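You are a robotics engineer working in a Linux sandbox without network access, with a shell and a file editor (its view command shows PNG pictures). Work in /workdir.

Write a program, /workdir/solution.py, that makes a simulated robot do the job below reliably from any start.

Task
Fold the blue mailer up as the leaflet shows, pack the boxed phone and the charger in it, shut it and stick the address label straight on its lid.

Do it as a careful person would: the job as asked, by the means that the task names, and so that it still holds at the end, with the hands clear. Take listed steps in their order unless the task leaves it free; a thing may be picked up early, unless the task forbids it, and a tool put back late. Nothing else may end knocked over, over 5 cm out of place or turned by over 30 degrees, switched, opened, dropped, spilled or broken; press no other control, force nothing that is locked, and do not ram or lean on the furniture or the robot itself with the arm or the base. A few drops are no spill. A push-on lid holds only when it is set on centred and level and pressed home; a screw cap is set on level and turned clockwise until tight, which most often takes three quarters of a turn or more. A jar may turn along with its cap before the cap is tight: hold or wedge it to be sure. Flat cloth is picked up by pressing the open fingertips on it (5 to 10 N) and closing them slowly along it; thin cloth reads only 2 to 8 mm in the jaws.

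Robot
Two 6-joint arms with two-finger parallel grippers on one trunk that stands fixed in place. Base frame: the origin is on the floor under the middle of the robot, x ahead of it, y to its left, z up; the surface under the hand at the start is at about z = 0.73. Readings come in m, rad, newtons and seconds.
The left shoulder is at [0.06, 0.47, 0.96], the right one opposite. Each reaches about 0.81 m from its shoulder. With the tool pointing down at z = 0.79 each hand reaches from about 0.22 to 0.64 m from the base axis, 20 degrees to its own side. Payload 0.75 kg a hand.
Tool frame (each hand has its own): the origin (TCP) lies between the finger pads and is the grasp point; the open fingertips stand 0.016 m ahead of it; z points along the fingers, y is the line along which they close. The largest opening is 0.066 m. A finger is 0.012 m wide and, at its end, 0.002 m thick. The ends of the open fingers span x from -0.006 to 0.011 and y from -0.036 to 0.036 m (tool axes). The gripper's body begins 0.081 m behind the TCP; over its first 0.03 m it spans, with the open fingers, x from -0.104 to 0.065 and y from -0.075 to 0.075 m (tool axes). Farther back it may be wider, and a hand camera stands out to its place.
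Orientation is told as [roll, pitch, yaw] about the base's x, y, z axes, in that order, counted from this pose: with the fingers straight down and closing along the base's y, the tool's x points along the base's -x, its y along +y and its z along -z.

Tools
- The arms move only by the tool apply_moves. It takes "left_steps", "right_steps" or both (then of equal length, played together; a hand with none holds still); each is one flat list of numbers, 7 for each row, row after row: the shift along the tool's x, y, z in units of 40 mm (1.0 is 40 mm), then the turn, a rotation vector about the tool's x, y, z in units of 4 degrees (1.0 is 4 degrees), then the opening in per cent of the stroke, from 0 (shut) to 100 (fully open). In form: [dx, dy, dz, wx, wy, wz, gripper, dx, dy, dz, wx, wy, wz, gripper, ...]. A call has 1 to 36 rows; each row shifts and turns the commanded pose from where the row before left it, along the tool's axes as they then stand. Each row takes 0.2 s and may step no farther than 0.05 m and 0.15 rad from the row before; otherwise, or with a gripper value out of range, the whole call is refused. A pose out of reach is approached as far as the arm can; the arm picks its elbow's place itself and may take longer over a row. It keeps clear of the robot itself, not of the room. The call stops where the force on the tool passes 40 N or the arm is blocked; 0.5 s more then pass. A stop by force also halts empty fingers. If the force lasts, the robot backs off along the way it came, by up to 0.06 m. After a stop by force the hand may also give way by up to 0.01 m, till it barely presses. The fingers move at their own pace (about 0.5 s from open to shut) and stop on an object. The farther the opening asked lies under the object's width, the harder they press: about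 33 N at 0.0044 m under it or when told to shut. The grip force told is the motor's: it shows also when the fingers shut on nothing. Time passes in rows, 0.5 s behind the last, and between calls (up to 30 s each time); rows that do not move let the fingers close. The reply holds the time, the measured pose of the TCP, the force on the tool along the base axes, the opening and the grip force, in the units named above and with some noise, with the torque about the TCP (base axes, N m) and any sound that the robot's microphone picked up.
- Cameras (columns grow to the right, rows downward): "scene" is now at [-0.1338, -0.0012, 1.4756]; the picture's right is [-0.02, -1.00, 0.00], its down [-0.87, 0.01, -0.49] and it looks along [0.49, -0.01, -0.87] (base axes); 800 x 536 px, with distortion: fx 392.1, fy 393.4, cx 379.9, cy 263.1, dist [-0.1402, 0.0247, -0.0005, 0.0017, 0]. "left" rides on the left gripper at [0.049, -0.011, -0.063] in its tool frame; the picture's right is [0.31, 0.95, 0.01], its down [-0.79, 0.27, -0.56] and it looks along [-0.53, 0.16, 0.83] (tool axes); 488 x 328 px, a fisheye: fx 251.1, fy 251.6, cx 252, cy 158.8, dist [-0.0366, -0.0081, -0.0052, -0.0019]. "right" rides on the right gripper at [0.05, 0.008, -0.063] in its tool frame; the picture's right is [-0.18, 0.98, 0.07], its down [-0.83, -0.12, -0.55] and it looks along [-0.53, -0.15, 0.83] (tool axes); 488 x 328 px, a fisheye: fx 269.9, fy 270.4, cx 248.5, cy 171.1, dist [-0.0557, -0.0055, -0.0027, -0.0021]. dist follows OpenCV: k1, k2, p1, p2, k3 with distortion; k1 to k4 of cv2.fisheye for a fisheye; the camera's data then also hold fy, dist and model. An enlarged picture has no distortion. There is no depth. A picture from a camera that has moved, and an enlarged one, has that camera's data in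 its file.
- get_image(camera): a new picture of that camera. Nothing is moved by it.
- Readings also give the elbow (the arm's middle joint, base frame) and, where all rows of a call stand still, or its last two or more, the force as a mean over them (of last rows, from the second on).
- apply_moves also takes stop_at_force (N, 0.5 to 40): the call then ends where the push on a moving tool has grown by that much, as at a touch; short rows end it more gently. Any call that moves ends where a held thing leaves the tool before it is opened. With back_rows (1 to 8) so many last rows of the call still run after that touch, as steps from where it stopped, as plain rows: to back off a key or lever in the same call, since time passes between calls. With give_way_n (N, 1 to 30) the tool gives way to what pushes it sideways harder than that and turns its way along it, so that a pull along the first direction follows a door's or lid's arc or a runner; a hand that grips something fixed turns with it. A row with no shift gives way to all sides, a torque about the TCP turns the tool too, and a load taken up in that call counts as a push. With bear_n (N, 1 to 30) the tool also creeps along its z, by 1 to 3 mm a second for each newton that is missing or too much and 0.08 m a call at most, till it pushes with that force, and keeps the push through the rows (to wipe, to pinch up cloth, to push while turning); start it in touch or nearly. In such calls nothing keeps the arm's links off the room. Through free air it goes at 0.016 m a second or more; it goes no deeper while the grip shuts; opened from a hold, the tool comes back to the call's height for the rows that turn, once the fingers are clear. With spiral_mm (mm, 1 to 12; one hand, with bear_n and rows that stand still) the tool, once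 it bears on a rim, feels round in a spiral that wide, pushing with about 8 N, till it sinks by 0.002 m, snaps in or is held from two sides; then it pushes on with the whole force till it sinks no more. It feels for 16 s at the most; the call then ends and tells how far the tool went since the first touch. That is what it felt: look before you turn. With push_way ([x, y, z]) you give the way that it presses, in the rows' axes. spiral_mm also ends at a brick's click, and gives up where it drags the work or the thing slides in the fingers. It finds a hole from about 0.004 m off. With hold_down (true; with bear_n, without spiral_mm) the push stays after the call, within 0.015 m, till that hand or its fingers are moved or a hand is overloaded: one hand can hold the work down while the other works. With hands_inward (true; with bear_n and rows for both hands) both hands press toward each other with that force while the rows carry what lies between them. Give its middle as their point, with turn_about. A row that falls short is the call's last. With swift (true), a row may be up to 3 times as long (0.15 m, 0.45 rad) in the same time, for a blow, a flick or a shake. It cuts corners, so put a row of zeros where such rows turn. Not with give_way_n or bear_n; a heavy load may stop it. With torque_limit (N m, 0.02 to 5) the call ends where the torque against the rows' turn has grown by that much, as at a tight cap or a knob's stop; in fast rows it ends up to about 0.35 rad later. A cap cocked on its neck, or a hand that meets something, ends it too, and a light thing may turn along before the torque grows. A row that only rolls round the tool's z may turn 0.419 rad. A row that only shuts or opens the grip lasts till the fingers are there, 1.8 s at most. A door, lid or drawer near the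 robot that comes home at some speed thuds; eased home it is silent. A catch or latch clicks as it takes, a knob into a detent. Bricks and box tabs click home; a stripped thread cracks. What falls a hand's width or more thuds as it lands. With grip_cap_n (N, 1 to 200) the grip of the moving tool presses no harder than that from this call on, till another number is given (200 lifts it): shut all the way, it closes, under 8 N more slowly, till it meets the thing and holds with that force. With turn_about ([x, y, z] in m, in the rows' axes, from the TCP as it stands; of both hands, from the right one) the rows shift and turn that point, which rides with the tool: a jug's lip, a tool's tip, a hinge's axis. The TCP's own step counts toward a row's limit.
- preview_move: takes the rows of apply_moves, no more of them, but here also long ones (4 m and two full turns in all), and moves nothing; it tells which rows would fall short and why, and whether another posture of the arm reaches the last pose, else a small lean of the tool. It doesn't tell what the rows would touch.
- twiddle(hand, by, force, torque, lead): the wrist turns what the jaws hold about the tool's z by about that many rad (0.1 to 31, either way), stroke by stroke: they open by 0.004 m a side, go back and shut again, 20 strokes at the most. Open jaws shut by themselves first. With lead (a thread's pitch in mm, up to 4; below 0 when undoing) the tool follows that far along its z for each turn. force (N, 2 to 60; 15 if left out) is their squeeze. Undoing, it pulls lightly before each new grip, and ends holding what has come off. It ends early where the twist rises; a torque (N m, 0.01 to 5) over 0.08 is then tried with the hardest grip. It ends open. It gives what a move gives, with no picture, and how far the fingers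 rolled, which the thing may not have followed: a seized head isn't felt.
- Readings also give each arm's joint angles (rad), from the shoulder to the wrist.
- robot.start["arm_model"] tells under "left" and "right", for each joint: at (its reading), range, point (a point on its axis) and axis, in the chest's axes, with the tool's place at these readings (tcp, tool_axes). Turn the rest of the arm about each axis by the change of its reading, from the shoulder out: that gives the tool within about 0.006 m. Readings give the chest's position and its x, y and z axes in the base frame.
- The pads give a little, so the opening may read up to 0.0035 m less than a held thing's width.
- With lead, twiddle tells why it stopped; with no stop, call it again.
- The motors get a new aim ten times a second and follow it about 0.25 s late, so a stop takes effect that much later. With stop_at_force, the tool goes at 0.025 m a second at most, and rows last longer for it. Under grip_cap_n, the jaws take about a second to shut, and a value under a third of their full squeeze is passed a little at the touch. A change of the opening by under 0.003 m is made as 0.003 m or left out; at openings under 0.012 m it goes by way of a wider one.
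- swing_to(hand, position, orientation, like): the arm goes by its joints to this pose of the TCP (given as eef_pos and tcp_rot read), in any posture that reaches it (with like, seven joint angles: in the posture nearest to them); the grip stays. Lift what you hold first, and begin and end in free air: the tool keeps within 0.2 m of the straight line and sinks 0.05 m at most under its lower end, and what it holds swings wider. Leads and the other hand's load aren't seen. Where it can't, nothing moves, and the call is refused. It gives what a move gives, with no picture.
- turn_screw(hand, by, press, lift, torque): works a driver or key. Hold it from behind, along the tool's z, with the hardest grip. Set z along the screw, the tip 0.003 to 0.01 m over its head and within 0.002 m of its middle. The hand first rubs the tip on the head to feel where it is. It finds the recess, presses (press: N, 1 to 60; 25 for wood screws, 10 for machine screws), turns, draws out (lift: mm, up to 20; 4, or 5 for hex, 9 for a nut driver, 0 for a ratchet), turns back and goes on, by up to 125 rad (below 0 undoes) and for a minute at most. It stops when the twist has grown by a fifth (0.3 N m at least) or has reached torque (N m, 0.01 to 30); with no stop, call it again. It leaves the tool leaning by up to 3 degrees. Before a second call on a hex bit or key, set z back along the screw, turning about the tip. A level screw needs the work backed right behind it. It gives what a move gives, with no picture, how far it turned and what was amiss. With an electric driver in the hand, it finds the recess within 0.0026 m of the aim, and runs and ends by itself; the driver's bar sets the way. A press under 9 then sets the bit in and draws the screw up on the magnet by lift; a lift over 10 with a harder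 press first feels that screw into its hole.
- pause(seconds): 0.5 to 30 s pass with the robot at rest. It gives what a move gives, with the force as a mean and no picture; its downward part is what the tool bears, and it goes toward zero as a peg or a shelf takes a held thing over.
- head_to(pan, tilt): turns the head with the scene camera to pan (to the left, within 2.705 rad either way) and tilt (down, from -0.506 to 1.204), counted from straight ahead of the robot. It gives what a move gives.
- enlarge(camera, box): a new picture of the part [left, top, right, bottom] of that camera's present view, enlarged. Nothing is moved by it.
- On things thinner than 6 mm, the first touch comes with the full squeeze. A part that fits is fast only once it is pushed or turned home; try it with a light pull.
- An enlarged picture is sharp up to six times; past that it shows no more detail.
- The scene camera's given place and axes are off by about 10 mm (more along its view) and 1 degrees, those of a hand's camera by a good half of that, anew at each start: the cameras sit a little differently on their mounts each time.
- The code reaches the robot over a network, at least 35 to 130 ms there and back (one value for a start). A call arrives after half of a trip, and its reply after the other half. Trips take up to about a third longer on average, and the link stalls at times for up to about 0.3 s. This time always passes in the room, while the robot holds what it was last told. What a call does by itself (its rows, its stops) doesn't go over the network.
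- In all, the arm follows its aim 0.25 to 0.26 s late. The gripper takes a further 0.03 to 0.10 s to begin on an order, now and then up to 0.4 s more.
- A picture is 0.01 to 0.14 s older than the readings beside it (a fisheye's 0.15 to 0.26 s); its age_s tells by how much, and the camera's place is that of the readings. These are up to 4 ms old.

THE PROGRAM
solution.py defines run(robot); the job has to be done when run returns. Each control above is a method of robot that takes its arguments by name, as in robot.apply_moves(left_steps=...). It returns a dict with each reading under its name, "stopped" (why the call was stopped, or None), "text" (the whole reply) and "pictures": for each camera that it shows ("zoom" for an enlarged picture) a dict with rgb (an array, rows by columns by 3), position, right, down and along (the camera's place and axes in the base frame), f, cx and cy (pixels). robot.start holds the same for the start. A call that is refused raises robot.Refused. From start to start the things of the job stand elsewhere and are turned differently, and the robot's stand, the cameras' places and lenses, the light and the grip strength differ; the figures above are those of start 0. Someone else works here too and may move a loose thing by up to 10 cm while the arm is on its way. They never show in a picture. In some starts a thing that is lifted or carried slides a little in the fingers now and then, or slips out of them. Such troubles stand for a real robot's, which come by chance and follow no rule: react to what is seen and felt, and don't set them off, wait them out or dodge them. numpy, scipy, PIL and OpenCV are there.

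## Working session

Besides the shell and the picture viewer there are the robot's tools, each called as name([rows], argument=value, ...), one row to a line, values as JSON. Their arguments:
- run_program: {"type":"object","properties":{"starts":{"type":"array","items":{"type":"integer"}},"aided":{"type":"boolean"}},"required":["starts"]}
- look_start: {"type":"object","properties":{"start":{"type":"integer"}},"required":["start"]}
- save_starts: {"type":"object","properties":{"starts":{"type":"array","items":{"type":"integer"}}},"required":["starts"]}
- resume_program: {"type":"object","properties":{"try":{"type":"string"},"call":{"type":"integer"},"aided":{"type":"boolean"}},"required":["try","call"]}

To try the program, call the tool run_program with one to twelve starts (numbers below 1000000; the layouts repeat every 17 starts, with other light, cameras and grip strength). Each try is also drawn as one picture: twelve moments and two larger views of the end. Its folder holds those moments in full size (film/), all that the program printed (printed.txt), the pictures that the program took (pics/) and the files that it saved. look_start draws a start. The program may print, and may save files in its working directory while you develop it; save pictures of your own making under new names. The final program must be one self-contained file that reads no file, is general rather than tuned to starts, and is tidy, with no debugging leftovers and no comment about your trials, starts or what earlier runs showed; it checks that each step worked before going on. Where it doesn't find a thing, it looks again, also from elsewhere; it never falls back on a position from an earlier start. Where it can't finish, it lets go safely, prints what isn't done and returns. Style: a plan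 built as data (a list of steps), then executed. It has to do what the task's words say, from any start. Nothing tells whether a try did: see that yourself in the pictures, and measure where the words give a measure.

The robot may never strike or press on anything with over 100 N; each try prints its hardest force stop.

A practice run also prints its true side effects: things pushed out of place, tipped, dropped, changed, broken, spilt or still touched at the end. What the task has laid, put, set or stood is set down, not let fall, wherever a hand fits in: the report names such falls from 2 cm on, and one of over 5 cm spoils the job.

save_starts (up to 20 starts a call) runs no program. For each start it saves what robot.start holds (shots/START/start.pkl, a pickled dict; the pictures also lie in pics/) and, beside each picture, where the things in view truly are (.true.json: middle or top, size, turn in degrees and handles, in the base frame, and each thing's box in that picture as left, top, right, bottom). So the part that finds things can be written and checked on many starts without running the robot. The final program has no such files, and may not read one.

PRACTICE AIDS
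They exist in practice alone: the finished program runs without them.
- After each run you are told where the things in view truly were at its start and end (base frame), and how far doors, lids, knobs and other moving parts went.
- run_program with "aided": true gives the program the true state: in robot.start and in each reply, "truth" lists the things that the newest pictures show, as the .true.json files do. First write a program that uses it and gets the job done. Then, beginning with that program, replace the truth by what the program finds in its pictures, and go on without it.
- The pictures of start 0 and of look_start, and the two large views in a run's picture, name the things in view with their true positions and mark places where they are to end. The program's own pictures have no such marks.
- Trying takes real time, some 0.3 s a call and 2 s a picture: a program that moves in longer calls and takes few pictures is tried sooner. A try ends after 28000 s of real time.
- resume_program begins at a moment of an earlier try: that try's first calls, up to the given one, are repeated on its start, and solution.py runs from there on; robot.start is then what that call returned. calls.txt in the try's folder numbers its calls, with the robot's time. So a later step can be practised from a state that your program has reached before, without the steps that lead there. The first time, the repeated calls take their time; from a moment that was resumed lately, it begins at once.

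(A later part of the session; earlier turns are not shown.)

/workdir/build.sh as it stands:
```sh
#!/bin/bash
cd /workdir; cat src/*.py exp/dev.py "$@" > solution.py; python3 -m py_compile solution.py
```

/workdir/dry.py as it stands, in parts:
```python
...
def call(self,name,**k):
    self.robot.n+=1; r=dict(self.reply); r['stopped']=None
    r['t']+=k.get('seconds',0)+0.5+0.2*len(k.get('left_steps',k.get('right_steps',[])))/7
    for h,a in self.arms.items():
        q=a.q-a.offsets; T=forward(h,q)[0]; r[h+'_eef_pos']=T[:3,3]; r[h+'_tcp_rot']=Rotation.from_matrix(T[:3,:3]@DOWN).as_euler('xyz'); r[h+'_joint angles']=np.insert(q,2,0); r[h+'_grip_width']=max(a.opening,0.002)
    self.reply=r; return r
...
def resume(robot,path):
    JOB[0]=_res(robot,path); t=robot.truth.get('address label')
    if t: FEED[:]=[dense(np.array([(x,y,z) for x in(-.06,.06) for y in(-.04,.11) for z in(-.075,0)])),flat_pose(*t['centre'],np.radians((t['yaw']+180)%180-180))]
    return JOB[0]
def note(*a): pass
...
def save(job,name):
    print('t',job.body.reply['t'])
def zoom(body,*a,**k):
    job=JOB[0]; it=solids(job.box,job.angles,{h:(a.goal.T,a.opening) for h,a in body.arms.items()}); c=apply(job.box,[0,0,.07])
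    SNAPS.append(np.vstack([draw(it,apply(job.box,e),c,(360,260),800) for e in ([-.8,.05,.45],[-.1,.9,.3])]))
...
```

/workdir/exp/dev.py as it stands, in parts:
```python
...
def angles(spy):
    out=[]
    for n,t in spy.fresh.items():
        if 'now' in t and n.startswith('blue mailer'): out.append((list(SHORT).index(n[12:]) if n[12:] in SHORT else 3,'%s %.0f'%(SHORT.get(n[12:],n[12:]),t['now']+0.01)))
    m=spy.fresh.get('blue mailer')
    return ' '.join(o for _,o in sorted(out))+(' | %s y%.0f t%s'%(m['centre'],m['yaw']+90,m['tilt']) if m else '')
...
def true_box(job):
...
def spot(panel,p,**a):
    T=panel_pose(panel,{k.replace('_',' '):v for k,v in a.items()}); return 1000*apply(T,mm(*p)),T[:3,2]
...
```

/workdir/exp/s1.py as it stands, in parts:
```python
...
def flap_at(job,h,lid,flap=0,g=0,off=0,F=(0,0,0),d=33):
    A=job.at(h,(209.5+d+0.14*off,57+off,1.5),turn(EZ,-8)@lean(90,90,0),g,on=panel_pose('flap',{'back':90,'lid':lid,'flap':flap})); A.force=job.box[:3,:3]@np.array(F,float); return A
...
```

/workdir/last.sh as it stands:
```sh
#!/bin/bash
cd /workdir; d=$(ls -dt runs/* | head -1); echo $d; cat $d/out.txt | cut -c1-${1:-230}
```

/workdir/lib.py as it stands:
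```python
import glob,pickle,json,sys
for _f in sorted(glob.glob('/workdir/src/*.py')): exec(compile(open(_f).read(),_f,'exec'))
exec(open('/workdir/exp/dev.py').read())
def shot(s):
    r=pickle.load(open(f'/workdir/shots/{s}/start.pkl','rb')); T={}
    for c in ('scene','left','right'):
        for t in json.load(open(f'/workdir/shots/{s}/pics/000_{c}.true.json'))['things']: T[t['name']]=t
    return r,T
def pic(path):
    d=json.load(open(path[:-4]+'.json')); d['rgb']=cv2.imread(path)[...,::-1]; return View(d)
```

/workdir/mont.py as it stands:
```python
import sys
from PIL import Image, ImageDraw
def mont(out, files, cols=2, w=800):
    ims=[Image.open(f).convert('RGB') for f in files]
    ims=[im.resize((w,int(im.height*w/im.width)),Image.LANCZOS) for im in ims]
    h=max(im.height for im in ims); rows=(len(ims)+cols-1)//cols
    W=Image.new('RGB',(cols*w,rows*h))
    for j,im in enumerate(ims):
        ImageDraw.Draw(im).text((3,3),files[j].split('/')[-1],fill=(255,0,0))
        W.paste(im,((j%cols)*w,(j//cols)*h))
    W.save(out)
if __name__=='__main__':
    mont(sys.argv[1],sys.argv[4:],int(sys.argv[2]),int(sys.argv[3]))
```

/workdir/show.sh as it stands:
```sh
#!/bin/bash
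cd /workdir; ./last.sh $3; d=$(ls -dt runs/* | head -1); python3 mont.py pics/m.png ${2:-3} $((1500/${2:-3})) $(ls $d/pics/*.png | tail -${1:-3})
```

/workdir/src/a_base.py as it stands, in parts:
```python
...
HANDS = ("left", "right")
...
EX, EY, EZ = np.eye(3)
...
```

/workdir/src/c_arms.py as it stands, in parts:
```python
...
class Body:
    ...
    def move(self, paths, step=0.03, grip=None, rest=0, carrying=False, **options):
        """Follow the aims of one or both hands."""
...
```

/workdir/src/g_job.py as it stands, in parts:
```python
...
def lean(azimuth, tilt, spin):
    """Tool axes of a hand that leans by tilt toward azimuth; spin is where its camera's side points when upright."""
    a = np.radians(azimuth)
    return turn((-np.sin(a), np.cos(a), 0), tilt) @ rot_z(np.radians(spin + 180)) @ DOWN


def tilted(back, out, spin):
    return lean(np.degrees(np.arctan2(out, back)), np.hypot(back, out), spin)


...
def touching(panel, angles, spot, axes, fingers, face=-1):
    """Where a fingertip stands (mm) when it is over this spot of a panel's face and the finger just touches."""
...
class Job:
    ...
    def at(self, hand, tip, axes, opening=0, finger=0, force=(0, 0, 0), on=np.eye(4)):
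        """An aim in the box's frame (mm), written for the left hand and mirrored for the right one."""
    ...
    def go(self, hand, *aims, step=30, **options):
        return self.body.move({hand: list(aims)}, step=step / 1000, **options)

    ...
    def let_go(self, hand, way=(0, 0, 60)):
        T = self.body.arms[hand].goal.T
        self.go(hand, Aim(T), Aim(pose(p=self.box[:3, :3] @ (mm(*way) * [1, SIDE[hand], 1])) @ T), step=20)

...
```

resume_program(try="046_start8", call=321, aided=true)

```text
start 8: the program ran to its end; ended at 754 s after 36 calls; force stops 0; side effects: post box flap is still touched; picture: runs/047_start8/film.png
truly, at the start (base frame, m): blue mailer middle [0.338, 0.002, 0.728], turned -83.0 degrees; boxed phone middle [0.522, 0.42, 0.735], turned -39.0 degrees; blue mailer inside top [0.342, 0.002, 0.73], turned -83.0 degrees; charger middle [0.52, 0.267, 0.736], turned -76.0 degrees; address label middle [0.505, -0.302, 0.802], turned -90.0 degrees; blue mailer left inner wall middle [0.315, 0.188, 0.728], turned to -0.0 degrees (shut 90.0, open 0.0); blue mailer left wall top middle [0.319, 0.156, 0.728], turned to -0.0 degrees (shut 90.0, open 0.0); blue mailer left outer wall middle [0.323, 0.124, 0.728], turned to -0.0 degrees (shut 90.0, open 0.0); blue mailer left back ear middle [0.403, 0.123, 0.728], turned to 0.0 degrees (shut 90.0, open 0.0); blue mailer left lid wing middle [0.484, 0.124, 0.728], turned to 0.0 degrees (shut 90.0, open 0.0); blue mailer left front ear middle [0.245, 0.103, 0.728], turned to -0.0 degrees (shut 90.0, open 0.0); blue mailer back wall middle [0.418, 0.012, 0.728], turned to -0.0 degrees (shut 90.0, open 0.0); blue mailer right front ear middle [0.273, -0.12, 0.728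], turned to -0.0 degrees (shut 90.0, open 0.0); blue mailer front wall middle [0.258, -0.008, 0.728], turned to 0.0 degrees (shut 90.0, open 0.0); blue mailer right outer wall middle [0.353, -0.12, 0.728], turned to -0.0 degrees (shut 90.0, open 0.0); blue mailer lid middle [0.497, 0.021, 0.728], turned to -0.0 degrees (shut 90.0, open 0.0)
truly, at the end (base frame, m): blue mailer middle [0.367, 0.035, 0.728], turned -88.0 degrees; boxed phone middle [0.366, 0.036, 0.738], turned -89.0 degrees; blue mailer inside top [0.371, 0.035, 0.73], turned -88.0 degrees; address label middle [0.505, -0.302, 0.802], turned -90.0 degrees; blue mailer left lid wing middle [0.36, 0.117, 0.796], turned to 91.1 degrees (shut 90.0, open 0.0); blue mailer left wall top middle [0.363, 0.125, 0.787], turned to 92.3 degrees (shut 90.0, open 0.0); blue mailer left front ear middle [0.334, 0.124, 0.757], turned to 89.4 degrees (shut 90.0, open 0.0); blue mailer tuck flap middle [0.316, 0.033, 0.821], turned to 82.7 degrees (shut 90.0, open 0.0); blue mailer left inner wall middle [0.363, 0.122, 0.758], turned to 87.0 degrees (shut 90.0, open 0.0); blue mailer left outer wall middle [0.363, 0.129, 0.758], turned to 89.5 degrees (shut 90.0, open 0.0); blue mailer right lid wing middle [0.366, -0.045, 0.796], turned to 94.1 degrees (shut 90.0, open 0.0); blue mailer right wall top middle [0.37, -0.055, 0.787], turned to 93.9 degrees (shut 90.0, open 0.0); blue mailer front wall middle [0.315, 0.033, 0.758], turned to 89.5 degrees (shut 90.0, open 0.0); blue mailer lid middle [0.375, 0.035, 0.814], turned to 56.1 degrees (shut 90.0, open 0.0); blue mailer left back ear middle [0.392, 0.126, 0.756], turned to 89.5 degrees (shut 90.0, open 0.0); blue mailer right outer wall middle [0.37, -0.058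, 0.758], turned to 89.6 degrees (shut 90.0, open 0.0)
truly, parts that move: blue mailer left inner wall turns from 90 (shut) to 0 (open) degrees: -0 at the start, -0 to 109.5 on the way, 87 at the end; blue mailer left wall top turns from 90 (shut) to 0 (open) degrees: -0 at the start, -0 to 94.6 on the way, 92.3 at the end; blue mailer left outer wall turns from 90 (shut) to 0 (open) degrees: -0 at the start, -0 to 90.4 on the way, 89.5 at the end; blue mailer left back ear turns from 90 (shut) to 0 (open) degrees: 0 at the start, 0 to 89.9 on the way, 89.5 at the end; blue mailer left lid wing turns from 90 (shut) to 0 (open) degrees: 0 at the start, 0 to 157.6 on the way, 91.1 at the end; blue mailer left front ear turns from 90 (shut) to 0 (open) degrees: -0 at the start, -0 to 90 on the way, 89.4 at the end; blue mailer back wall turns from 90 (shut) to 0 (open) degrees: -0 at the start, -0 to 91 on the way, 91 at the end; blue mailer right front ear turns from 90 (shut) to 0 (open) degrees: -0 at the start, -0 to 90.7 on the way, 89.4 at the end
```

```bash
cd /workdir; ./show.sh 6 3 170
```

```text
runs/047_start8
#324 0 [ 54 -58 192] e[ 2.6 -0.6 -0.6] F[6 6 3] q5 1.1 g1.8 -3/2/91 [0.367, 0.038, 0.728] y1 t0
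#325 60 [ 23 -57 175] e[-0.2 -0.2 -0.6] F[ 0 -1  8] q5 1.1 g1.8 -0/60/91 [0.366, 0.037, 0.728] y2 t0
#326 120 [ 23 -58 142] e[-0.1 -0.6 -1.2] F[-2 -1  7] q5 1.3 g1.8 0/119/91 [0.366, 0.037, 0.728] y2 t0
#327 135 [ 26 -57 135] e[-2.2 -0.3 -1.2] F[-5 -2 10] q5 1.3 g1.8 2/133/91 [0.366, 0.038, 0.728] y2 t0
#328 147 [ 32 -57 130] e[-1.5 -0.1 -1.4] F[-5 -4 10] q5 1.4 g1.8 2/145/90 [0.366, 0.038, 0.728] y2 t0
#332 75 [ 19 -57 166] e[-0.8  0.3 -2.3] F[1 3 4] q5 1.1 g1.8 1/75/91 [0.367, 0.038, 0.728] y2 t0
CHECKPOINT flap call 332 t 704.8
#334 40 [ 29 117 113] e[-2.8 -0.6 -1.9] F[ 5  0 -5] q5 1.2 g0.0 38/1/75 [0.367, 0.038, 0.728] y2 t0
#335 100 [ 11  78 113] e[-1.   0.5 -1.5] F[ 3 -1 -4] q5 1.0 g0.0 96/1/75 [0.367, 0.038, 0.728] y2 t0
#336 155 [ 30  50 112] e[-0.2  2.3 -2.9] F[-3  3  2] q5 0.9 g0.0 156/1/75 [0.367, 0.038, 0.728] y2 t0
#339 free [  7 124 126] e[-0.5  1.  -1.1] F[ 3 -2 -5] q5 1.1 g0.0 91/1/75 [0.367, 0.038, 0.728] y2 t0
#341 pinch [ 19  57 166] e[-0.2  0.4 -1.6] F[-5  4  5] q5 1.3 g1.8 1/75/91 [0.367, 0.037, 0.728] y2 t0
#347 40 [  30 -118  113] e[-1.4  0.  -1.6] F[ 6  1 -4] q5 1.1 g0.0 38/0/76 [0.366, 0.037, 0.728] y2 t0
#348 100 [ 10 -78 114] e[-1.4 -0.2 -0.9] F[ 3  1 -3] q5 0.9 g0.0 100/0/76 [0.366, 0.037, 0.728] y2 t0
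#349 155 [ 32 -50 114] e[ 1.9 -2.  -0.6] F[-4 -4  2] q5 0.8 g0.0 162/0/76 [0.366, 0.037, 0.728] y2 t0
#352 free [   7 -122  126] e[-0.1  0.3 -1.8] F[ 4  2 -3] q5 1.0 g0.0 94/0/76 [0.366, 0.037, 0.728] y2 t0
CHECKPOINT wings call 353 t 750.1
#354 20 [-12  58 146] e[2.3 1.1 0.7] F[3 0 3] q5 1.5 g1.8 19/85/91/91/94 [0.366, 0.036, 0.728] y2 t0
#355 40 [-38  57 118] e[1.1 0.  0.9] F[ 2 -1  4] q5 1.6 g1.8 39/85/?/91/94 [0.367, 0.035, 0.728] y3 t0
#356 55 [-52  58  91] e[-0.7  0.6 -1.3] F[-2  2  6] q5 1.7 g1.8 56/83/91/91/94 [0.367, 0.035, 0.728] y2 t0
CHECKPOINT ajar call 357 t 754.3
```

View /workdir/pics/m.png

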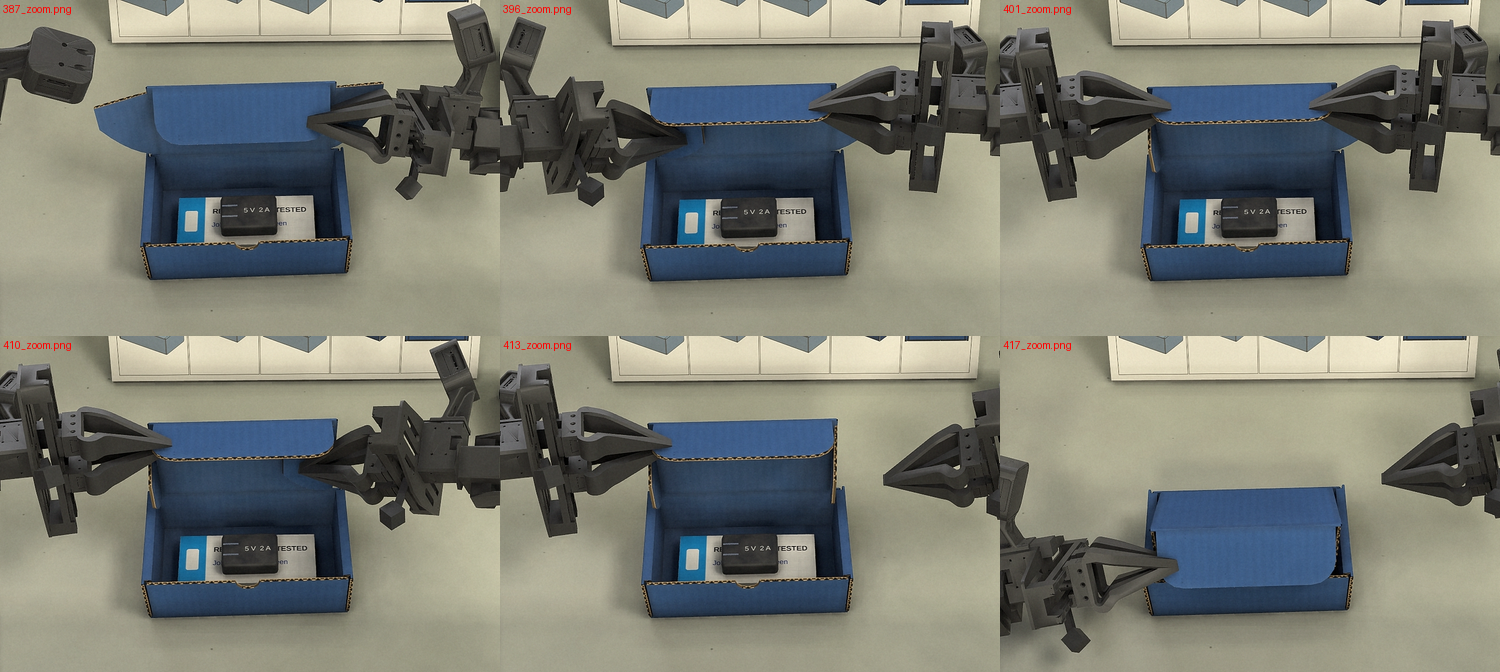

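```bash
cd /workdir; cat > exp/e28.py <<'EOF'
def main(robot):
    job=resume(robot,'047_start8/ck_ajar.pkl'); body=job.body; L,R=HANDS; N=('LID','TF','BW','FW'); job.touch=['flap','lid']; true_box(job)
    def P(l,F=3,off=0):
        p,n=spot('lid',(186,22,0),back=90,lid=l); return job.at(R,p-n*off,tilted(10,22,180),0,0,F*n)
    def Q(l,f,off=0,up=0):
        Rr=tilted(-14,12,180); p,n=touching('flap',{'back':90,'lid':l,'flap':f},(240-0.5*(l-54),45),Rr,[-1,1]); return job.at(L,p-n*off+[0,0,up],Rr,0,0,2*n*(off==0))
    job.go(R,job.at(R,(20,130,150),tilted(10,40,180)),P(55,0,40),P(55,0,8)); job.go(R,P(55),step=3); note(job,R,'on',*N)
    job.go(L,flap_at(job,L,55,78),flap_at(job,L,55,78,16),rest=1); job.go(L,flap_at(job,L,55,78,16,50),step=15); note(job,R,'off',*N)
    job.go(L,job.at(L,(-60,120,110),lean(70,40,160),0),Q(55,80,14,10)); note(job,L,'at',*N)
    job.angles['flap']=110; job.go(L,Q(55,90),Q(55,112),step=4); note(job,L,'in',*N); zoom(body,job.box)
    for l in (60,65):
        job.angles['lid']=l; body.move({L:[Q(l,112)],R:[P(l)]},step=0.003); note(job,R,l,*N)
    job.go(L,Q(65,112,12,20),job.at(L,(-50,190,130),tilted(0,15,180)),step=20); note(job,R,'tucked',*N); zoom(body,job.box); save(job,'tucked')
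    for l,F in ((72,4),(80,5),(86,6),(90,6),(90,12),(90,20)):
        job.angles['lid']=l; job.go(R,P(l,F),step=4,rest=2); note(job,R,(l,F),*N)
    body.call('pause',seconds=10)
    job.go(R,P(90,0),P(90,0,30),step=5); note(job,R,'free',*N); job.go(R,job.at(R,(-20,170,150),tilted(0,10,180))); zoom(body,job.box)
    for i in range(2): body.call('pause',seconds=15); note(job,R,'later',*N)
    save(job,'shut')
    t=robot.truth['address label']; zoom(body,np.eye(4),t['centre'],0.11)
EOF
python3 dry.py exp/s1.py exp/e28.py 2>&1| awk '!s[$1$2$3$4]++'; ./build.sh exp/s1.py exp/e28.py
```

```text
  main:8 l fing 0(lfinger+1/left wing)
  main:8 l table 9(lrail)
t 775.0
t 829.2999999999998
```

resume_program(try="047_start8", call=357, aided=true)

```text
start 8: the program ran to its end; ended at 830 s after 24 calls; force stops 0; side effects: none; picture: runs/048_start8/film.png
truly, at the start (base frame, m): blue mailer middle [0.338, 0.002, 0.728], turned -83.0 degrees; boxed phone middle [0.522, 0.42, 0.735], turned -39.0 degrees; blue mailer inside top [0.342, 0.002, 0.73], turned -83.0 degrees; charger middle [0.52, 0.267, 0.736], turned -76.0 degrees; address label middle [0.505, -0.302, 0.802], turned -90.0 degrees; blue mailer left inner wall middle [0.315, 0.188, 0.728], turned to -0.0 degrees (shut 90.0, open 0.0); blue mailer left wall top middle [0.319, 0.156, 0.728], turned to -0.0 degrees (shut 90.0, open 0.0); blue mailer left outer wall middle [0.323, 0.124, 0.728], turned to -0.0 degrees (shut 90.0, open 0.0); blue mailer left back ear middle [0.403, 0.123, 0.728], turned to 0.0 degrees (shut 90.0, open 0.0); blue mailer left lid wing middle [0.484, 0.124, 0.728], turned to 0.0 degrees (shut 90.0, open 0.0); blue mailer left front ear middle [0.245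, 0.103, 0.728], turned to -0.0 degrees (shut 90.0, open 0.0); blue mailer back wall middle [0.418, 0.012, 0.728], turned to -0.0 degrees (shut 90.0, open 0.0); blue mailer right front ear middle [0.273, -0.12, 0.728], turned to -0.0 degrees (shut 90.0, open 0.0); blue mailer front wall middle [0.258, -0.008, 0.728], turned to 0.0 degrees (shut 90.0, open 0.0); blue mailer right outer wall middle [0.353, -0.12, 0.728], turned to -0.0 degrees (shut 90.0, open 0.0); blue mailer lid middle [0.497, 0.021, 0.728], turned to -0.0 degrees (shut 90.0, open 0.0)
truly, at the end (base frame, m): blue mailer middle [0.37, 0.034, 0.728], turned -92.0 degrees; boxed phone middle [0.369, 0.035, 0.738], turned -91.0 degrees; blue mailer inside top [0.374, 0.033, 0.73], turned -92.0 degrees; charger middle [0.368, 0.032, 0.756], turned -91.0 degrees; address label middle [0.505, -0.302, 0.802], turned -90.0 degrees; blue mailer right lid wing middle [0.364, -0.047, 0.799], turned to 94.0 degrees (shut 90.0, open 0.0); blue mailer right wall top middle [0.367, -0.057, 0.787], turned to 93.9 degrees (shut 90.0, open 0.0); blue mailer left lid wing middle [0.369, 0.115, 0.799], turned to 91.1 degrees (shut 90.0, open 0.0); blue mailer left wall top middle [0.372, 0.124, 0.787], turned to 92.3 degrees (shut 90.0, open 0.0); blue mailer right outer wall middle [0.367, -0.06, 0.758], turned to 89.6 degrees (shut 90.0, open 0.0); blue mailer right inner wall middle [0.367, -0.053, 0.758], turned to 85.4 degrees (shut 90.0, open 0.0); blue mailer right front ear middle [0.338, -0.056, 0.756], turned to 89.5 degrees (shut 90.0, open 0.0); blue mailer right back ear middle [0.395, -0.057, 0.756], turned to 89.5 degrees (shut 90.0, open 0.0); blue mailer left outer wall middle [0.372, 0.127, 0.758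], turned to 89.5 degrees (shut 90.0, open 0.0); blue mailer tuck flap middle [0.316, 0.035, 0.833], turned to 63.2 degrees (shut 90.0, open 0.0); blue mailer lid middle [0.379, 0.033, 0.816], turned to 53.3 degrees (shut 90.0, open 0.0)
truly, parts that move: blue mailer left inner wall turns from 90 (shut) to 0 (open) degrees: -0 at the start, -0 to 87 on the way, 87 at the end; blue mailer left wall top turns from 90 (shut) to 0 (open) degrees: -0 at the start, -0 to 92.4 on the way, 92.3 at the end; blue mailer left outer wall turns from 90 (shut) to 0 (open) degrees: -0 at the start, -0 to 89.5 on the way, 89.5 at the end; blue mailer left back ear turns from 90 (shut) to 0 (open) degrees: 0 at the start, 0 to 0 on the way, 0 at the end; blue mailer left lid wing turns from 90 (shut) to 0 (open) degrees: 0 at the start, 0 to 157.6 on the way, 91.1 at the end; blue mailer left front ear turns from 90 (shut) to 0 (open) degrees: -0 at the start, -0 to 89.5 on the way, 89.5 at the end; blue mailer back wall turns from 90 (shut) to 0 (open) degrees: -0 at the start, -0 to 91.3 on the way, 91.3 at the end; blue mailer right front ear turns from 90 (shut) to 0 (open) degrees: -0 at the start, -0 to 89.5 on the way, 89.5 at the end
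```

```bash
cd /workdir; ./show.sh 4 2 170
```

```text
runs/048_start8
#359 on [-13 -22 103] e[-2.9 -0.3 -1.8] F[1 0 2] q5 1.1 g0.0 57/82/?/90 [0.367, 0.035, 0.728] y2 t0
#361 off [-13 -22 103] e[-2.9 -0.4 -2.2] F[2 0 4] q5 1.0 g0.0 57/77/?/90 [0.367, 0.034, 0.728] y2 t0
#362 at [-64  46 117] e[-0.2  0.6 -2.1] F[-2  5  0] q5 0.7 g0.0 57/77/91/90 [0.367, 0.034, 0.728] y2 t0
#363 in [-42  46  88] e[-0.7  0.8 -0.7] F[-4  4  2] q5 0.6 g0.0 57/101/?/90 [0.37, 0.034, 0.728] y-1 t0
#365 60 [-13 -22 100] e[ 0.4 -0.2  1. ] F[ 4  0 11] q5 1.0 g0.0 59/101/?/89 [0.371, 0.034, 0.728] y-2 t0
#366 65 [-13 -22 100] e[ 3.6 -0.1  6.3] F[ 4 -2 16] q5 1.0 g0.0 59/99/?/88 [0.371, 0.034, 0.728] y-2 t0
#367 tucked [-13 -22 100] e[3.5 0.1 6.1] F[ 4 -1 14] q5 1.0 g0.0 59/98/91/87 [0.371, 0.034, 0.728] y-2 t0
CHECKPOINT tucked call 368 t 775.3
#369 (72, 4) [-21 -22  83] e[-1.5 -0.2 -2.1] F[2 2 3] q5 1.0 g0.0 72/87/91/89 [0.37, 0.034, 0.728] y-2 t0
#370 (80, 5) [-24 -23  72] e[-1.6 -0.5 -2.8] F[0 1 5] q5 0.9 g0.0 80/77/91/90 [0.37, 0.034, 0.728] y-2 t0
#371 (86, 6) [-25 -22  66] e[-1.  -0.3 -0.8] F[ 0 -1  7] q5 0.9 g0.0 84/66/91/91 [0.37, 0.034, 0.728] y-2 t0
#372 (90, 6) [-25 -22  65] e[-0.8 -0.3  2.7] F[-3 -6 14] q5 0.9 g0.0 85/58/91/91 [0.37, 0.034, 0.728] y-2 t0
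#373 (90, 12) [-25 -22  64] e[-0.7 -0.1  2. ] F[-2 -3 18] q5 0.9 g0.0 86/54/91/91 [0.37, 0.034, 0.728] y-2 t0
#374 (90, 20) [-24 -22  63] e[-0.4 -0.1  1.6] F[-1  2 22] q5 0.9 g0.0 86/49/91/91 [0.37, 0.034, 0.728] y-2 t0
#376 free [-24 -22  92] e[-0.3 -0.5  0.5] F[ 1  0 -2] q5 1.0 g0.0 67/63/91/91 [0.37, 0.034, 0.728] y-2 t0
#379 later [ -22 -169  149] e[-2.1  1.5 -0.5] F[ 3  3 -2] q5 1.0 g0.0 53/?/91/91 [0.37, 0.034, 0.728] y-2 t0
#380 later [ -22 -169  149] e[-2.1  1.5 -0.5] F[ 4  3 -1] q5 1.0 g0.0 53/?/91/91 [0.37, 0.034, 0.728] y-2 t0
CHECKPOINT shut call 380 t 830.3
```

View /workdir/pics/m.png

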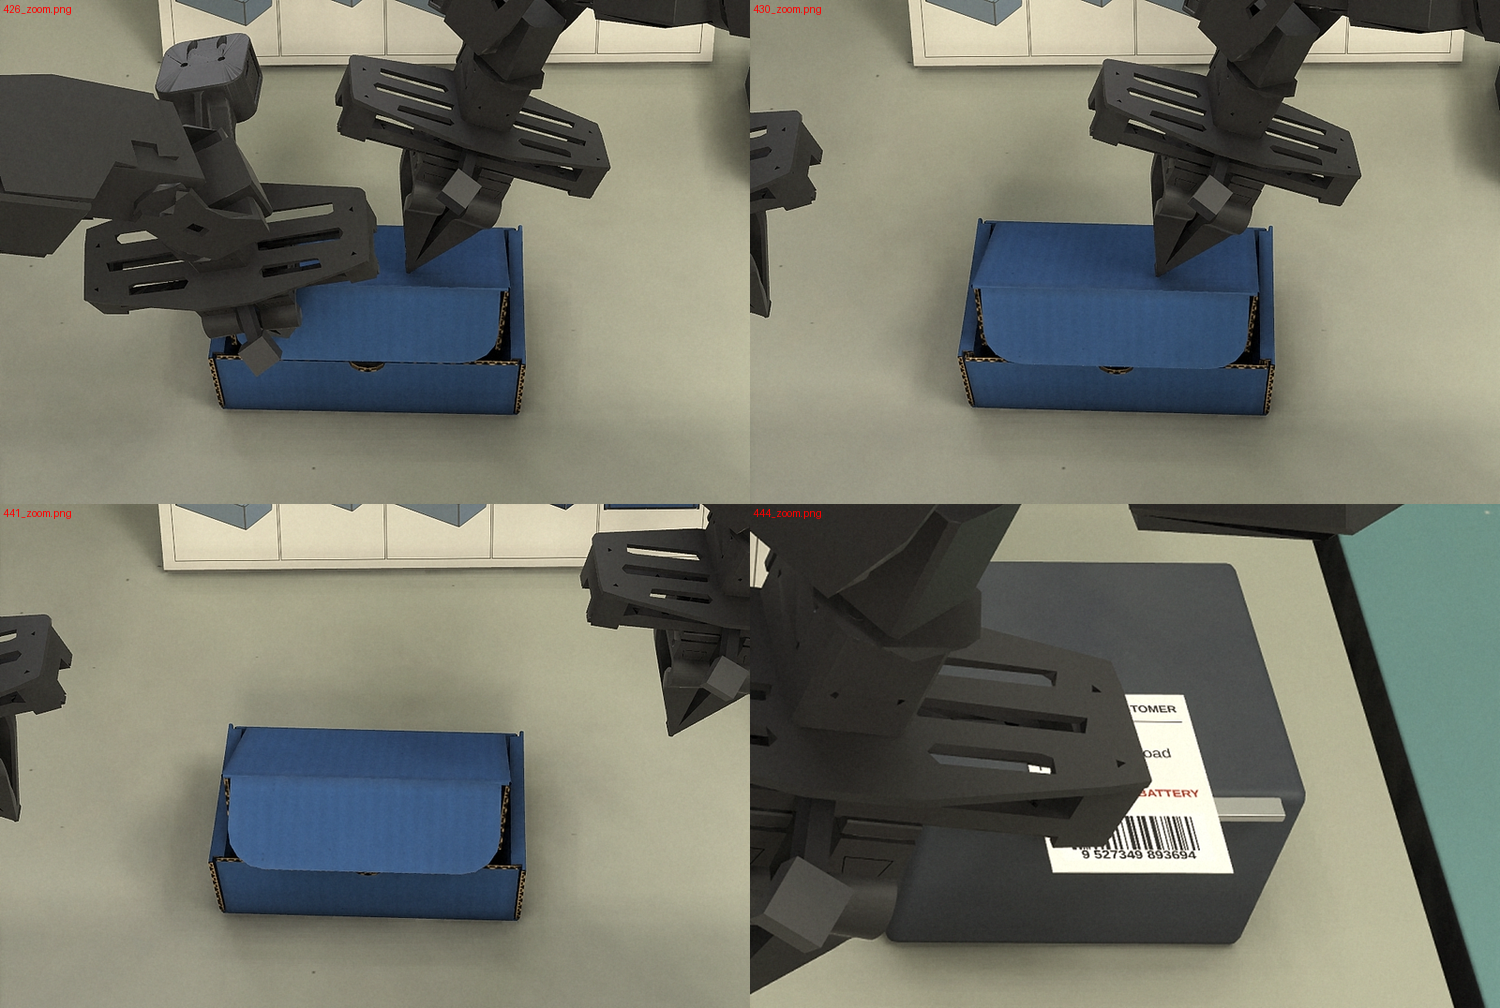

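```bash
cd /workdir; cat > exp/e28.py <<'EOF'
def main(robot):
    job=resume(robot,'047_start8/ck_ajar.pkl'); body=job.body; L,R=HANDS; N=('LID','TF','BW','FW'); job.touch=['flap','lid']; true_box(job)
    def P(l,F=4,off=0,d=55,pull=0):
        p,n=spot('lid',(110.4+d,4,0),back=90,lid=l); return job.at(R,p-n*(off+1),tilted(15,30,180),0,0,F*n-pull*EX)
    def Q(l,f,off=0,up=0):
        Rr=tilted(-18,10,215); p,n=touching('flap',{'back':90,'lid':l,'flap':f},(248,0),Rr,[-1,1]); return job.at(L,p-n*off+[0,0,up],Rr,0,0,4*n*(off==0))
    job.angles['lid']=48; job.go(L,flap_at(job,L,48,82),step=5)
    job.go(R,job.at(R,(30,130,150),tilted(10,40,180)),P(48,0,40),P(48,0,8)); job.go(R,P(48),step=3); note(job,R,'on',*N)
    job.go(L,flap_at(job,L,48,78),flap_at(job,L,48,78,16),rest=1); job.go(L,flap_at(job,L,48,78,16,50),step=15); note(job,R,'off',*N)
    job.go(L,job.at(L,(-60,120,120),lean(70,40,160),0),Q(48,78,14,10)); note(job,L,'at',*N)
    for f in (95,110,122):
        job.angles.update(flap=f,lid=50); body.move({L:[Q(50,f)],R:[P(50,pull=3)]},step=0.004); note(job,L,f,*N)
    zoom(body,job.box)
    for l in (58,65):
        job.angles['lid']=l; body.move({L:[Q(l,122)],R:[P(l,pull=3)]},step=0.003); note(job,R,l,*N)
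    job.angles['flap']=103
    job.go(L,Q(65,105,0,4),Q(65,105,12,25),job.at(L,(-70,190,130),tilted(0,15,180)),step=20); note(job,R,'tucked',*N); zoom(body,job.box); save(job,'tucked')
    for l,F in ((72,6),(80,8),(86,10),(90,10),(90,16),(90,24)):
        job.angles['lid']=l; job.go(R,P(l,F),step=4,rest=2); note(job,R,(l,F),*N)
    body.call('pause',seconds=10)
    job.go(R,P(90,0),P(90,0,30),step=5); note(job,R,'free',*N); job.go(R,job.at(R,(-90,200,150),tilted(0,10,180))); zoom(body,job.box)
    for i in range(1): body.call('pause',seconds=15); note(job,R,'later',*N)
    save(job,'shut')
    t=robot.truth['address label']; zoom(body,np.eye(4),t['centre'],0.11)
EOF
python3 dry.py exp/s1.py exp/e28.py 2>&1| awk '!s[$1$2$3$4]++'; ./build.sh exp/s1.py exp/e28.py
```

```text
  main:9 l fing 0(lfinger+1/left wing)
  main:12 l+r hands 0(rcam/rail)
  main:12 l+r hands -6(rcam/rail)
  main:12 l+r hands -9(rcam/rail)
  main:15 l+r hands -11(rcam/rail)
  main:17 l hands -6(lrail/cam)
t 779.5
t 818.4999999999998
```

```bash
cd /workdir; sed -i 's/tilted(15,30,180)/tilted(15,35,135)/; s/tilted(-18,10,215)/tilted(-18,14,195)/' exp/e28.py; python3 dry.py exp/s1.py exp/e28.py 2>&1| awk '!s[$1$2$3$4]++'; ./build.sh exp/s1.py exp/e28.py
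```

```text
  main:9 l fing 0(lfinger+1/left wing)
  main:12 l+r hands 9(rrail/rail)
  main:12 l+r hands 5(rrail/rail)
  main:12 l+r hands -1(rrail/rail)
  main:15 l+r hands -0(rrail/rail)
  main:15 l+r hands 3(rrail/rail) fing 3(lfinger+1/front)
  main:17 l hands 8(lrail/rail)
t 779.3
t 818.2999999999997
```

```bash
cd /workdir; sed -i 's/tilted(15,35,135)/tilted(20,54,175)/' exp/e28.py; python3 dry.py exp/s1.py exp/e28.py 2>&1| awk '!s[$1$2$3$4]++'; ./build.sh exp/s1.py exp/e28.py
```

```text
  main:9 l fing 0(lfinger+1/left wing)
  main:15 l+r fing 3(lfinger+1/front)
t 779.1
  main:19 r body 10(rrail/right outer)
  main:19 r body 8(rrail/right top)
  main:21 r body 8(rrail/right top)
t 818.0999999999998
```

resume_program(try="047_start8", call=357, aided=true)

```text
start 8: the program ran to its end; ended at 820 s after 26 calls; force stops 0; side effects: none; picture: runs/049_start8/film.png
truly, at the start (base frame, m): blue mailer middle [0.338, 0.002, 0.728], turned -83.0 degrees; boxed phone middle [0.522, 0.42, 0.735], turned -39.0 degrees; blue mailer inside top [0.342, 0.002, 0.73], turned -83.0 degrees; charger middle [0.52, 0.267, 0.736], turned -76.0 degrees; address label middle [0.505, -0.302, 0.802], turned -90.0 degrees; blue mailer left inner wall middle [0.315, 0.188, 0.728], turned to -0.0 degrees (shut 90.0, open 0.0); blue mailer left wall top middle [0.319, 0.156, 0.728], turned to -0.0 degrees (shut 90.0, open 0.0); blue mailer left outer wall middle [0.323, 0.124, 0.728], turned to -0.0 degrees (shut 90.0, open 0.0); blue mailer left back ear middle [0.403, 0.123, 0.728], turned to 0.0 degrees (shut 90.0, open 0.0); blue mailer left lid wing middle [0.484, 0.124, 0.728], turned to 0.0 degrees (shut 90.0, open 0.0); blue mailer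 left front ear middle [0.245, 0.103, 0.728], turned to -0.0 degrees (shut 90.0, open 0.0); blue mailer back wall middle [0.418, 0.012, 0.728], turned to -0.0 degrees (shut 90.0, open 0.0); blue mailer right front ear middle [0.273, -0.12, 0.728], turned to -0.0 degrees (shut 90.0, open 0.0); blue mailer front wall middle [0.258, -0.008, 0.728], turned to 0.0 degrees (shut 90.0, open 0.0); blue mailer right outer wall middle [0.353, -0.12, 0.728], turned to -0.0 degrees (shut 90.0, open 0.0); blue mailer lid middle [0.497, 0.021, 0.728], turned to -0.0 degrees (shut 90.0, open 0.0)
truly, at the end (base frame, m): blue mailer middle [0.382, -0.014, 0.728], turned -95.0 degrees; boxed phone middle [0.374, -0.015, 0.738], turned -96.0 degrees; charger middle [0.37, -0.019, 0.756], turned -95.0 degrees; address label middle [0.505, -0.302, 0.802], turned -90.0 degrees; blue mailer right wall top middle [0.375, -0.104, 0.787], turned to 93.9 degrees (shut 90.0, open 0.0); blue mailer right lid wing middle [0.372, -0.094, 0.791], turned to 94.0 degrees (shut 90.0, open 0.0); blue mailer right outer wall middle [0.374, -0.107, 0.758], turned to 89.5 degrees (shut 90.0, open 0.0); blue mailer right inner wall middle [0.375, -0.1, 0.758], turned to 85.4 degrees (shut 90.0, open 0.0); blue mailer tuck flap middle [0.339, -0.01, 0.807], turned to 104.6 degrees (shut 90.0, open 0.0); blue mailer left wall top middle [0.39, 0.076, 0.787], turned to 92.3 degrees (shut 90.0, open 0.0); blue mailer left front ear middle [0.36, 0.078, 0.757], turned to 89.4 degrees (shut 90.0, open 0.0); blue mailer left lid wing middle [0.385, 0.068, 0.791], turned to 91.1 degrees (shut 90.0, open 0.0); blue mailer lid middle [0.388, -0.014, 0.81], turned to 62.8 degrees (shut 90.0, open 0.0); blue mailer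 left outer wall middle [0.39, 0.079, 0.758], turned to 89.5 degrees (shut 90.0, open 0.0); blue mailer front wall middle [0.33, -0.01, 0.758], turned to 89.3 degrees (shut 90.0, open 0.0); blue mailer left inner wall middle [0.389, 0.072, 0.758], turned to 87.0 degrees (shut 90.0, open 0.0)
truly, parts that move: blue mailer left inner wall turns from 90 (shut) to 0 (open) degrees: -0 at the start, -0 to 87 on the way, 87 at the end; blue mailer left wall top turns from 90 (shut) to 0 (open) degrees: -0 at the start, -0 to 92.3 on the way, 92.3 at the end; blue mailer left outer wall turns from 90 (shut) to 0 (open) degrees: -0 at the start, -0 to 89.5 on the way, 89.5 at the end; blue mailer left back ear turns from 90 (shut) to 0 (open) degrees: 0 at the start, 0 to 0 on the way, 0 at the end; blue mailer left lid wing turns from 90 (shut) to 0 (open) degrees: 0 at the start, 0 to 91.1 on the way, 91.1 at the end; blue mailer left front ear turns from 90 (shut) to 0 (open) degrees: -0 at the start, -0 to 89.4 on the way, 89.4 at the end; blue mailer back wall turns from 90 (shut) to 0 (open) degrees: -0 at the start, -0 to 91.3 on the way, 90.6 at the end; blue mailer right front ear turns from 90 (shut) to 0 (open) degrees: -0 at the start, -0 to 89.4 on the way, 89.4 at the end
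```

```bash
cd /workdir; ./show.sh 4 4 170
```

```text
runs/049_start8
#360 on [12 -3 98] e[-0.6  1.1 -1.2] F[5 2 6] q5 1.0 g0.0 49/80/91/90 [0.368, 0.033, 0.728] y2 t0
#362 off [11 -3 97] e[-1.6  1.  -2.1] F[2 1 3] q5 1.0 g0.0 50/78/91/90 [0.367, 0.033, 0.728] y2 t0
#363 at [-66   0 128] e[-2.2 -0.4 -0.1] F[-1  5  1] q5 0.7 g0.0 50/78/91/90 [0.367, 0.033, 0.728] y2 t0
#364 95 [-48   2  93] e[ 1.5  1.9 -1.7] F[-3 -2  2] q5 0.6 g0.0 56/103/91/90 [0.365, 0.033, 0.728] y2 t0
#365 110 [-43   1  87] e[-0.9  1.5 -2.4] F[-6  5  2] q5 0.6 g0.0 56/119/91/90 [0.365, 0.033, 0.728] y2 t0
#366 122 [-38   1  85] e[-3.1  1.1 -1.5] F[-8  3  2] q5 0.6 g0.0 58/117/91/90 [0.371, 0.033, 0.728] y1 t0
#368 58 [ 0 -2 89] e[-5.8  1.9 -3. ] F[3 0 4] q5 1.0 g0.0 64/111/91/90 [0.374, 0.034, 0.728] y0 t0
#369 65 [-4 -1 81] e[-6.5  2.5 -4.6] F[2 0 3] q5 1.0 g0.0 71/104/91/90 [0.374, 0.034, 0.728] y0 t0
#370 tucked [-4 -1 81] e[-6.8  2.7 -4.7] F[3 0 3] q5 1.0 g0.0 71/103/91/90 [0.374, 0.034, 0.728] y0 t0
CHECKPOINT tucked call 371 t 780.1
#372 (72, 6) [-5 -3 74] e[-4.9  0.6 -5.7] F[0 2 4] q5 1.0 g0.0 77/100/91/90 [0.374, 0.034, 0.728] y0 t0
#373 (80, 8) [-6 -4 64] e[-3.4 -0.4 -8.7] F[2 1 4] q5 1.0 g0.0 87/93/91/89 [0.374, 0.034, 0.728] y0 t0
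#374 (86, 10) [-6 -5 59] e[-3.  -1.3 -7.8] F[ 0 -1  8] q5 1.0 g0.0 91/89/91/89 [0.374, 0.034, 0.728] y0 t0
#375 (90, 10) [-6 -5 59] e[-2.6 -1.3 -4.1] F[-5 -3 11] q5 1.0 g0.0 91/89/91/89 [0.374, 0.034, 0.728] y0 t0
#376 (90, 16) [-6 -5 58] e[-2.3 -1.4 -5.2] F[ 2  3 17] q5 1.0 g0.0 92/89/91/89 [0.374, 0.034, 0.728] y0 t0
#377 (90, 24) [-6 -5 58] e[-2.2 -1.4 -5.4] F[-3 -1 29] q5 1.0 g0.0 92/89/91/89 [0.374, 0.034, 0.728] y0 t0
#379 free [-4 -5 87] e[-0.5 -0.6 -6. ] F[ 4  4 -5] q5 1.0 g0.0 70/103/91/89 [0.385, 0.034, 0.737] y0 t9
#382 later [ -90 -200  148] e[ 0.5  0.4 -1.6] F[ 4  3 -1] q5 0.9 g0.0 63/105/?/89 [0.382, -0.014, 0.728] y-5 t0
CHECKPOINT shut call 382 t 819.8
```

View /workdir/pics/m.png

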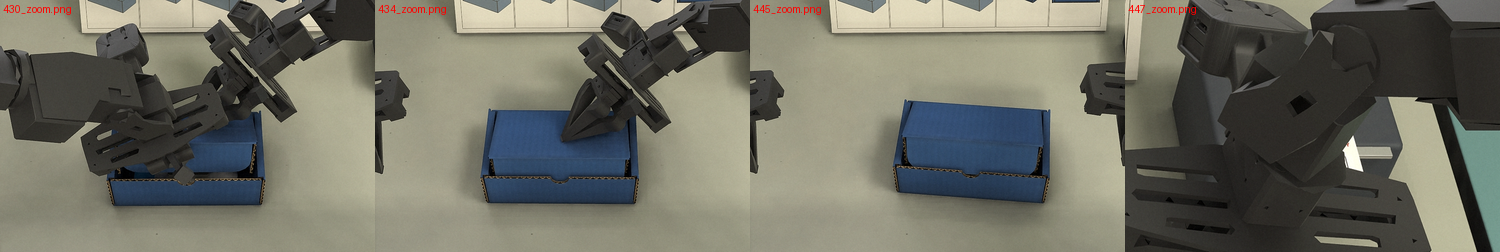

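```bash
cd /workdir; cat > exp/e29.py <<'EOF'
def main(robot):
    job=resume(robot,'049_start8/ck_tucked.pkl'); body=job.body; L,R=HANDS; N=('LID','TF','BW','FW'); job.touch=['flap','lid']; true_box(job)
    def P(l,F=2,off=0,d=85):
        p,n=spot('lid',(110.4+d,30,0),back=90,lid=l); return job.at(L,p-n*off,tilted(0,8,180),0,0,F*n)
    job.let_go(R,(0,10,50)); note(job,R,'off',*N); job.go(R,job.at(R,(-20,200,170),tilted(0,20,180)),job.at(R,(-120,400,200),tilted(0,0,180)))
    job.go(L,P(60,0,40),P(60,0,5))
    for l,F in ((72,2),(80,2),(86,2),(90,3),(90,7)):
        job.angles['lid']=l; job.go(L,P(l,F),step=4,rest=2); note(job,L,(l,F),*N)
    for wait in (1,15,30):
        job.go(L,P(90,6),step=4); body.call('pause',seconds=wait)
        job.go(L,P(90,0),P(80,0),P(70,0),P(60,0),step=3); note(job,L,'free',*N)
    job.go(L,job.at(L,(-90,200,150),tilted(0,10,180))); zoom(body,job.box)
    body.call('pause',seconds=15); note(job,L,'later',*N)
    save(job,'shut')
    t=robot.truth['address label']; zoom(body,np.eye(4),t['centre'],0.11)
EOF
python3 dry.py exp/s1.py exp/e29.py 2>&1| awk '!s[$1$2$3$4]++'; ./build.sh exp/s1.py exp/e29.py
```

```text
t 879.9999999999999
```

resume_program(try="049_start8", call=371, aided=true)

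```text
start 8: the program ran to its end; ended at 882 s after 21 calls; force stops 0; side effects: none; picture: runs/050_start8/film.png
truly, at the start (base frame, m): blue mailer middle [0.338, 0.002, 0.728], turned -83.0 degrees; boxed phone middle [0.522, 0.42, 0.735], turned -39.0 degrees; blue mailer inside top [0.342, 0.002, 0.73], turned -83.0 degrees; charger middle [0.52, 0.267, 0.736], turned -76.0 degrees; address label middle [0.505, -0.302, 0.802], turned -90.0 degrees; blue mailer left inner wall middle [0.315, 0.188, 0.728], turned to -0.0 degrees (shut 90.0, open 0.0); blue mailer left wall top middle [0.319, 0.156, 0.728], turned to -0.0 degrees (shut 90.0, open 0.0); blue mailer left outer wall middle [0.323, 0.124, 0.728], turned to -0.0 degrees (shut 90.0, open 0.0); blue mailer left back ear middle [0.403, 0.123, 0.728], turned to 0.0 degrees (shut 90.0, open 0.0); blue mailer left lid wing middle [0.484, 0.124, 0.728], turned to 0.0 degrees (shut 90.0, open 0.0); blue mailer left front ear middle [0.245, 0.103, 0.728], turned to -0.0 degrees (shut 90.0, open 0.0); blue mailer back wall middle [0.418, 0.012, 0.728], turned to -0.0 degrees (shut 90.0, open 0.0); blue mailer right front ear middle [0.273, -0.12, 0.728], turned to -0.0 degrees (shut 90.0, open 0.0); blue mailer front wall middle [0.258, -0.008, 0.728], turned to 0.0 degrees (shut 90.0, open 0.0); blue mailer right outer wall middle [0.353, -0.12, 0.728], turned to -0.0 degrees (shut 90.0, open 0.0); blue mailer lid middle [0.497, 0.021, 0.728], turned to -0.0 degrees (shut 90.0, open 0.0)
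truly, at the end (base frame, m): blue mailer middle [0.372, 0.032, 0.728], turned -90.0 degrees; boxed phone middle [0.37, 0.032, 0.738], turned -91.0 degrees; charger middle [0.369, 0.03, 0.756], turned -90.0 degrees; address label middle [0.505, -0.302, 0.802], turned -90.0 degrees; blue mailer left lid wing middle [0.368, 0.113, 0.799], turned to 91.0 degrees (shut 90.0, open 0.0); blue mailer left wall top middle [0.371, 0.122, 0.787], turned to 92.3 degrees (shut 90.0, open 0.0); blue mailer left front ear middle [0.342, 0.122, 0.756], turned to 89.5 degrees (shut 90.0, open 0.0); blue mailer left outer wall middle [0.371, 0.125, 0.758], turned to 89.5 degrees (shut 90.0, open 0.0); blue mailer left inner wall middle [0.371, 0.118, 0.758], turned to 87.0 degrees (shut 90.0, open 0.0); blue mailer tuck flap middle [0.319, 0.031, 0.832], turned to 67.1 degrees (shut 90.0, open 0.0); blue mailer lid middle [0.381, 0.032, 0.816], turned to 53.2 degrees (shut 90.0, open 0.0); blue mailer front wall middle [0.321, 0.031, 0.758], turned to 90.7 degrees (shut 90.0, open 0.0); blue mailer back wall middle [0.423, 0.032, 0.758], turned to 91.2 degrees (shut 90.0, open 0.0); blue mailer right lid wing middle [0.369, -0.049, 0.799], turned to 94.0 degrees (shut 90.0, open 0.0); grey lead middle [0.335, 0.514, 0.729]; blue mailer right wall top middle [0.372, -0.059, 0.787], turned to 93.9 degrees (shut 90.0, open 0.0)
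truly, parts that move: blue mailer left inner wall turns from 90 (shut) to 0 (open) degrees: -0 at the start, -0 to 87 on the way, 87 at the end; blue mailer left wall top turns from 90 (shut) to 0 (open) degrees: -0 at the start, -0 to 92.3 on the way, 92.3 at the end; blue mailer left outer wall turns from 90 (shut) to 0 (open) degrees: -0 at the start, -0 to 89.6 on the way, 89.5 at the end; blue mailer left back ear turns from 90 (shut) to 0 (open) degrees: 0 at the start, 0 to 0 on the way, 0 at the end; blue mailer left lid wing turns from 90 (shut) to 0 (open) degrees: 0 at the start, 0 to 91.1 on the way, 91 at the end; blue mailer left front ear turns from 90 (shut) to 0 (open) degrees: -0 at the start, -0 to 89.5 on the way, 89.5 at the end; blue mailer back wall turns from 90 (shut) to 0 (open) degrees: -0 at the start, -0 to 91.3 on the way, 91.2 at the end; blue mailer right front ear turns from 90 (shut) to 0 (open) degrees: -0 at the start, -0 to 89.5 on the way, 89.5 at the end
```

```bash
cd /workdir; ./show.sh 2 2 170
```

```text
runs/050_start8
#372 off [ -3 -12 136] e[-1.2  0.2  0.5] F[ 4  5 -3] q5 1.0 g0.0 41/87/91/90 [0.373, 0.033, 0.728] y0 t0
#375 (72, 2) [-30  30  86] e[-1.4  0.4 -2. ] F[ 4 -1  3] q5 0.9 g0.0 73/87/91/90 [0.373, 0.034, 0.728] y0 t0
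#376 (80, 2) [-33  30  75] e[-0.9  0.3 -1.3] F[2 1 4] q5 0.9 g0.0 80/76/91/90 [0.373, 0.034, 0.728] y0 t0
#377 (86, 2) [-34  30  69] e[-0.7  0.2  1.1] F[1 1 8] q5 0.9 g0.0 84/67/91/91 [0.373, 0.034, 0.728] y0 t0
#378 (90, 3) [-34  30  66] e[-0.2  0.2  4. ] F[-1  3 12] q5 0.9 g0.0 86/56/91/91 [0.373, 0.034, 0.728] y0 t0
#379 (90, 7) [-34  30  65] e[-0.3  0.3  3.4] F[ 1  2 16] q5 0.9 g0.0 86/52/91/91 [0.373, 0.034, 0.728] y0 t0
#382 free [-21  30 104] e[ 0.3  0.4 -0.1] F[-1  0 -3] q5 1.0 g0.0 60/70/91/91 [0.373, 0.033, 0.728] y0 t0
#385 free [-21  29 103] e[ 0.1 -1.2 -0.8] F[-1  0 -3] q5 1.0 g0.0 60/67/91/91 [0.372, 0.033, 0.728] y0 t0
#388 free [-21  30 105] e[0.8 0.4 0.7] F[ 0  0 -3] q5 1.0 g0.0 59/67/91/91 [0.372, 0.031, 0.728] y0 t0
#391 later [-91 199 150] e[-0.5 -0.7 -0.2] F[ 4 -3  0] q5 0.9 g0.0 53/67/91/91 [0.372, 0.032, 0.728] y0 t0
CHECKPOINT shut call 391 t 881.5
```

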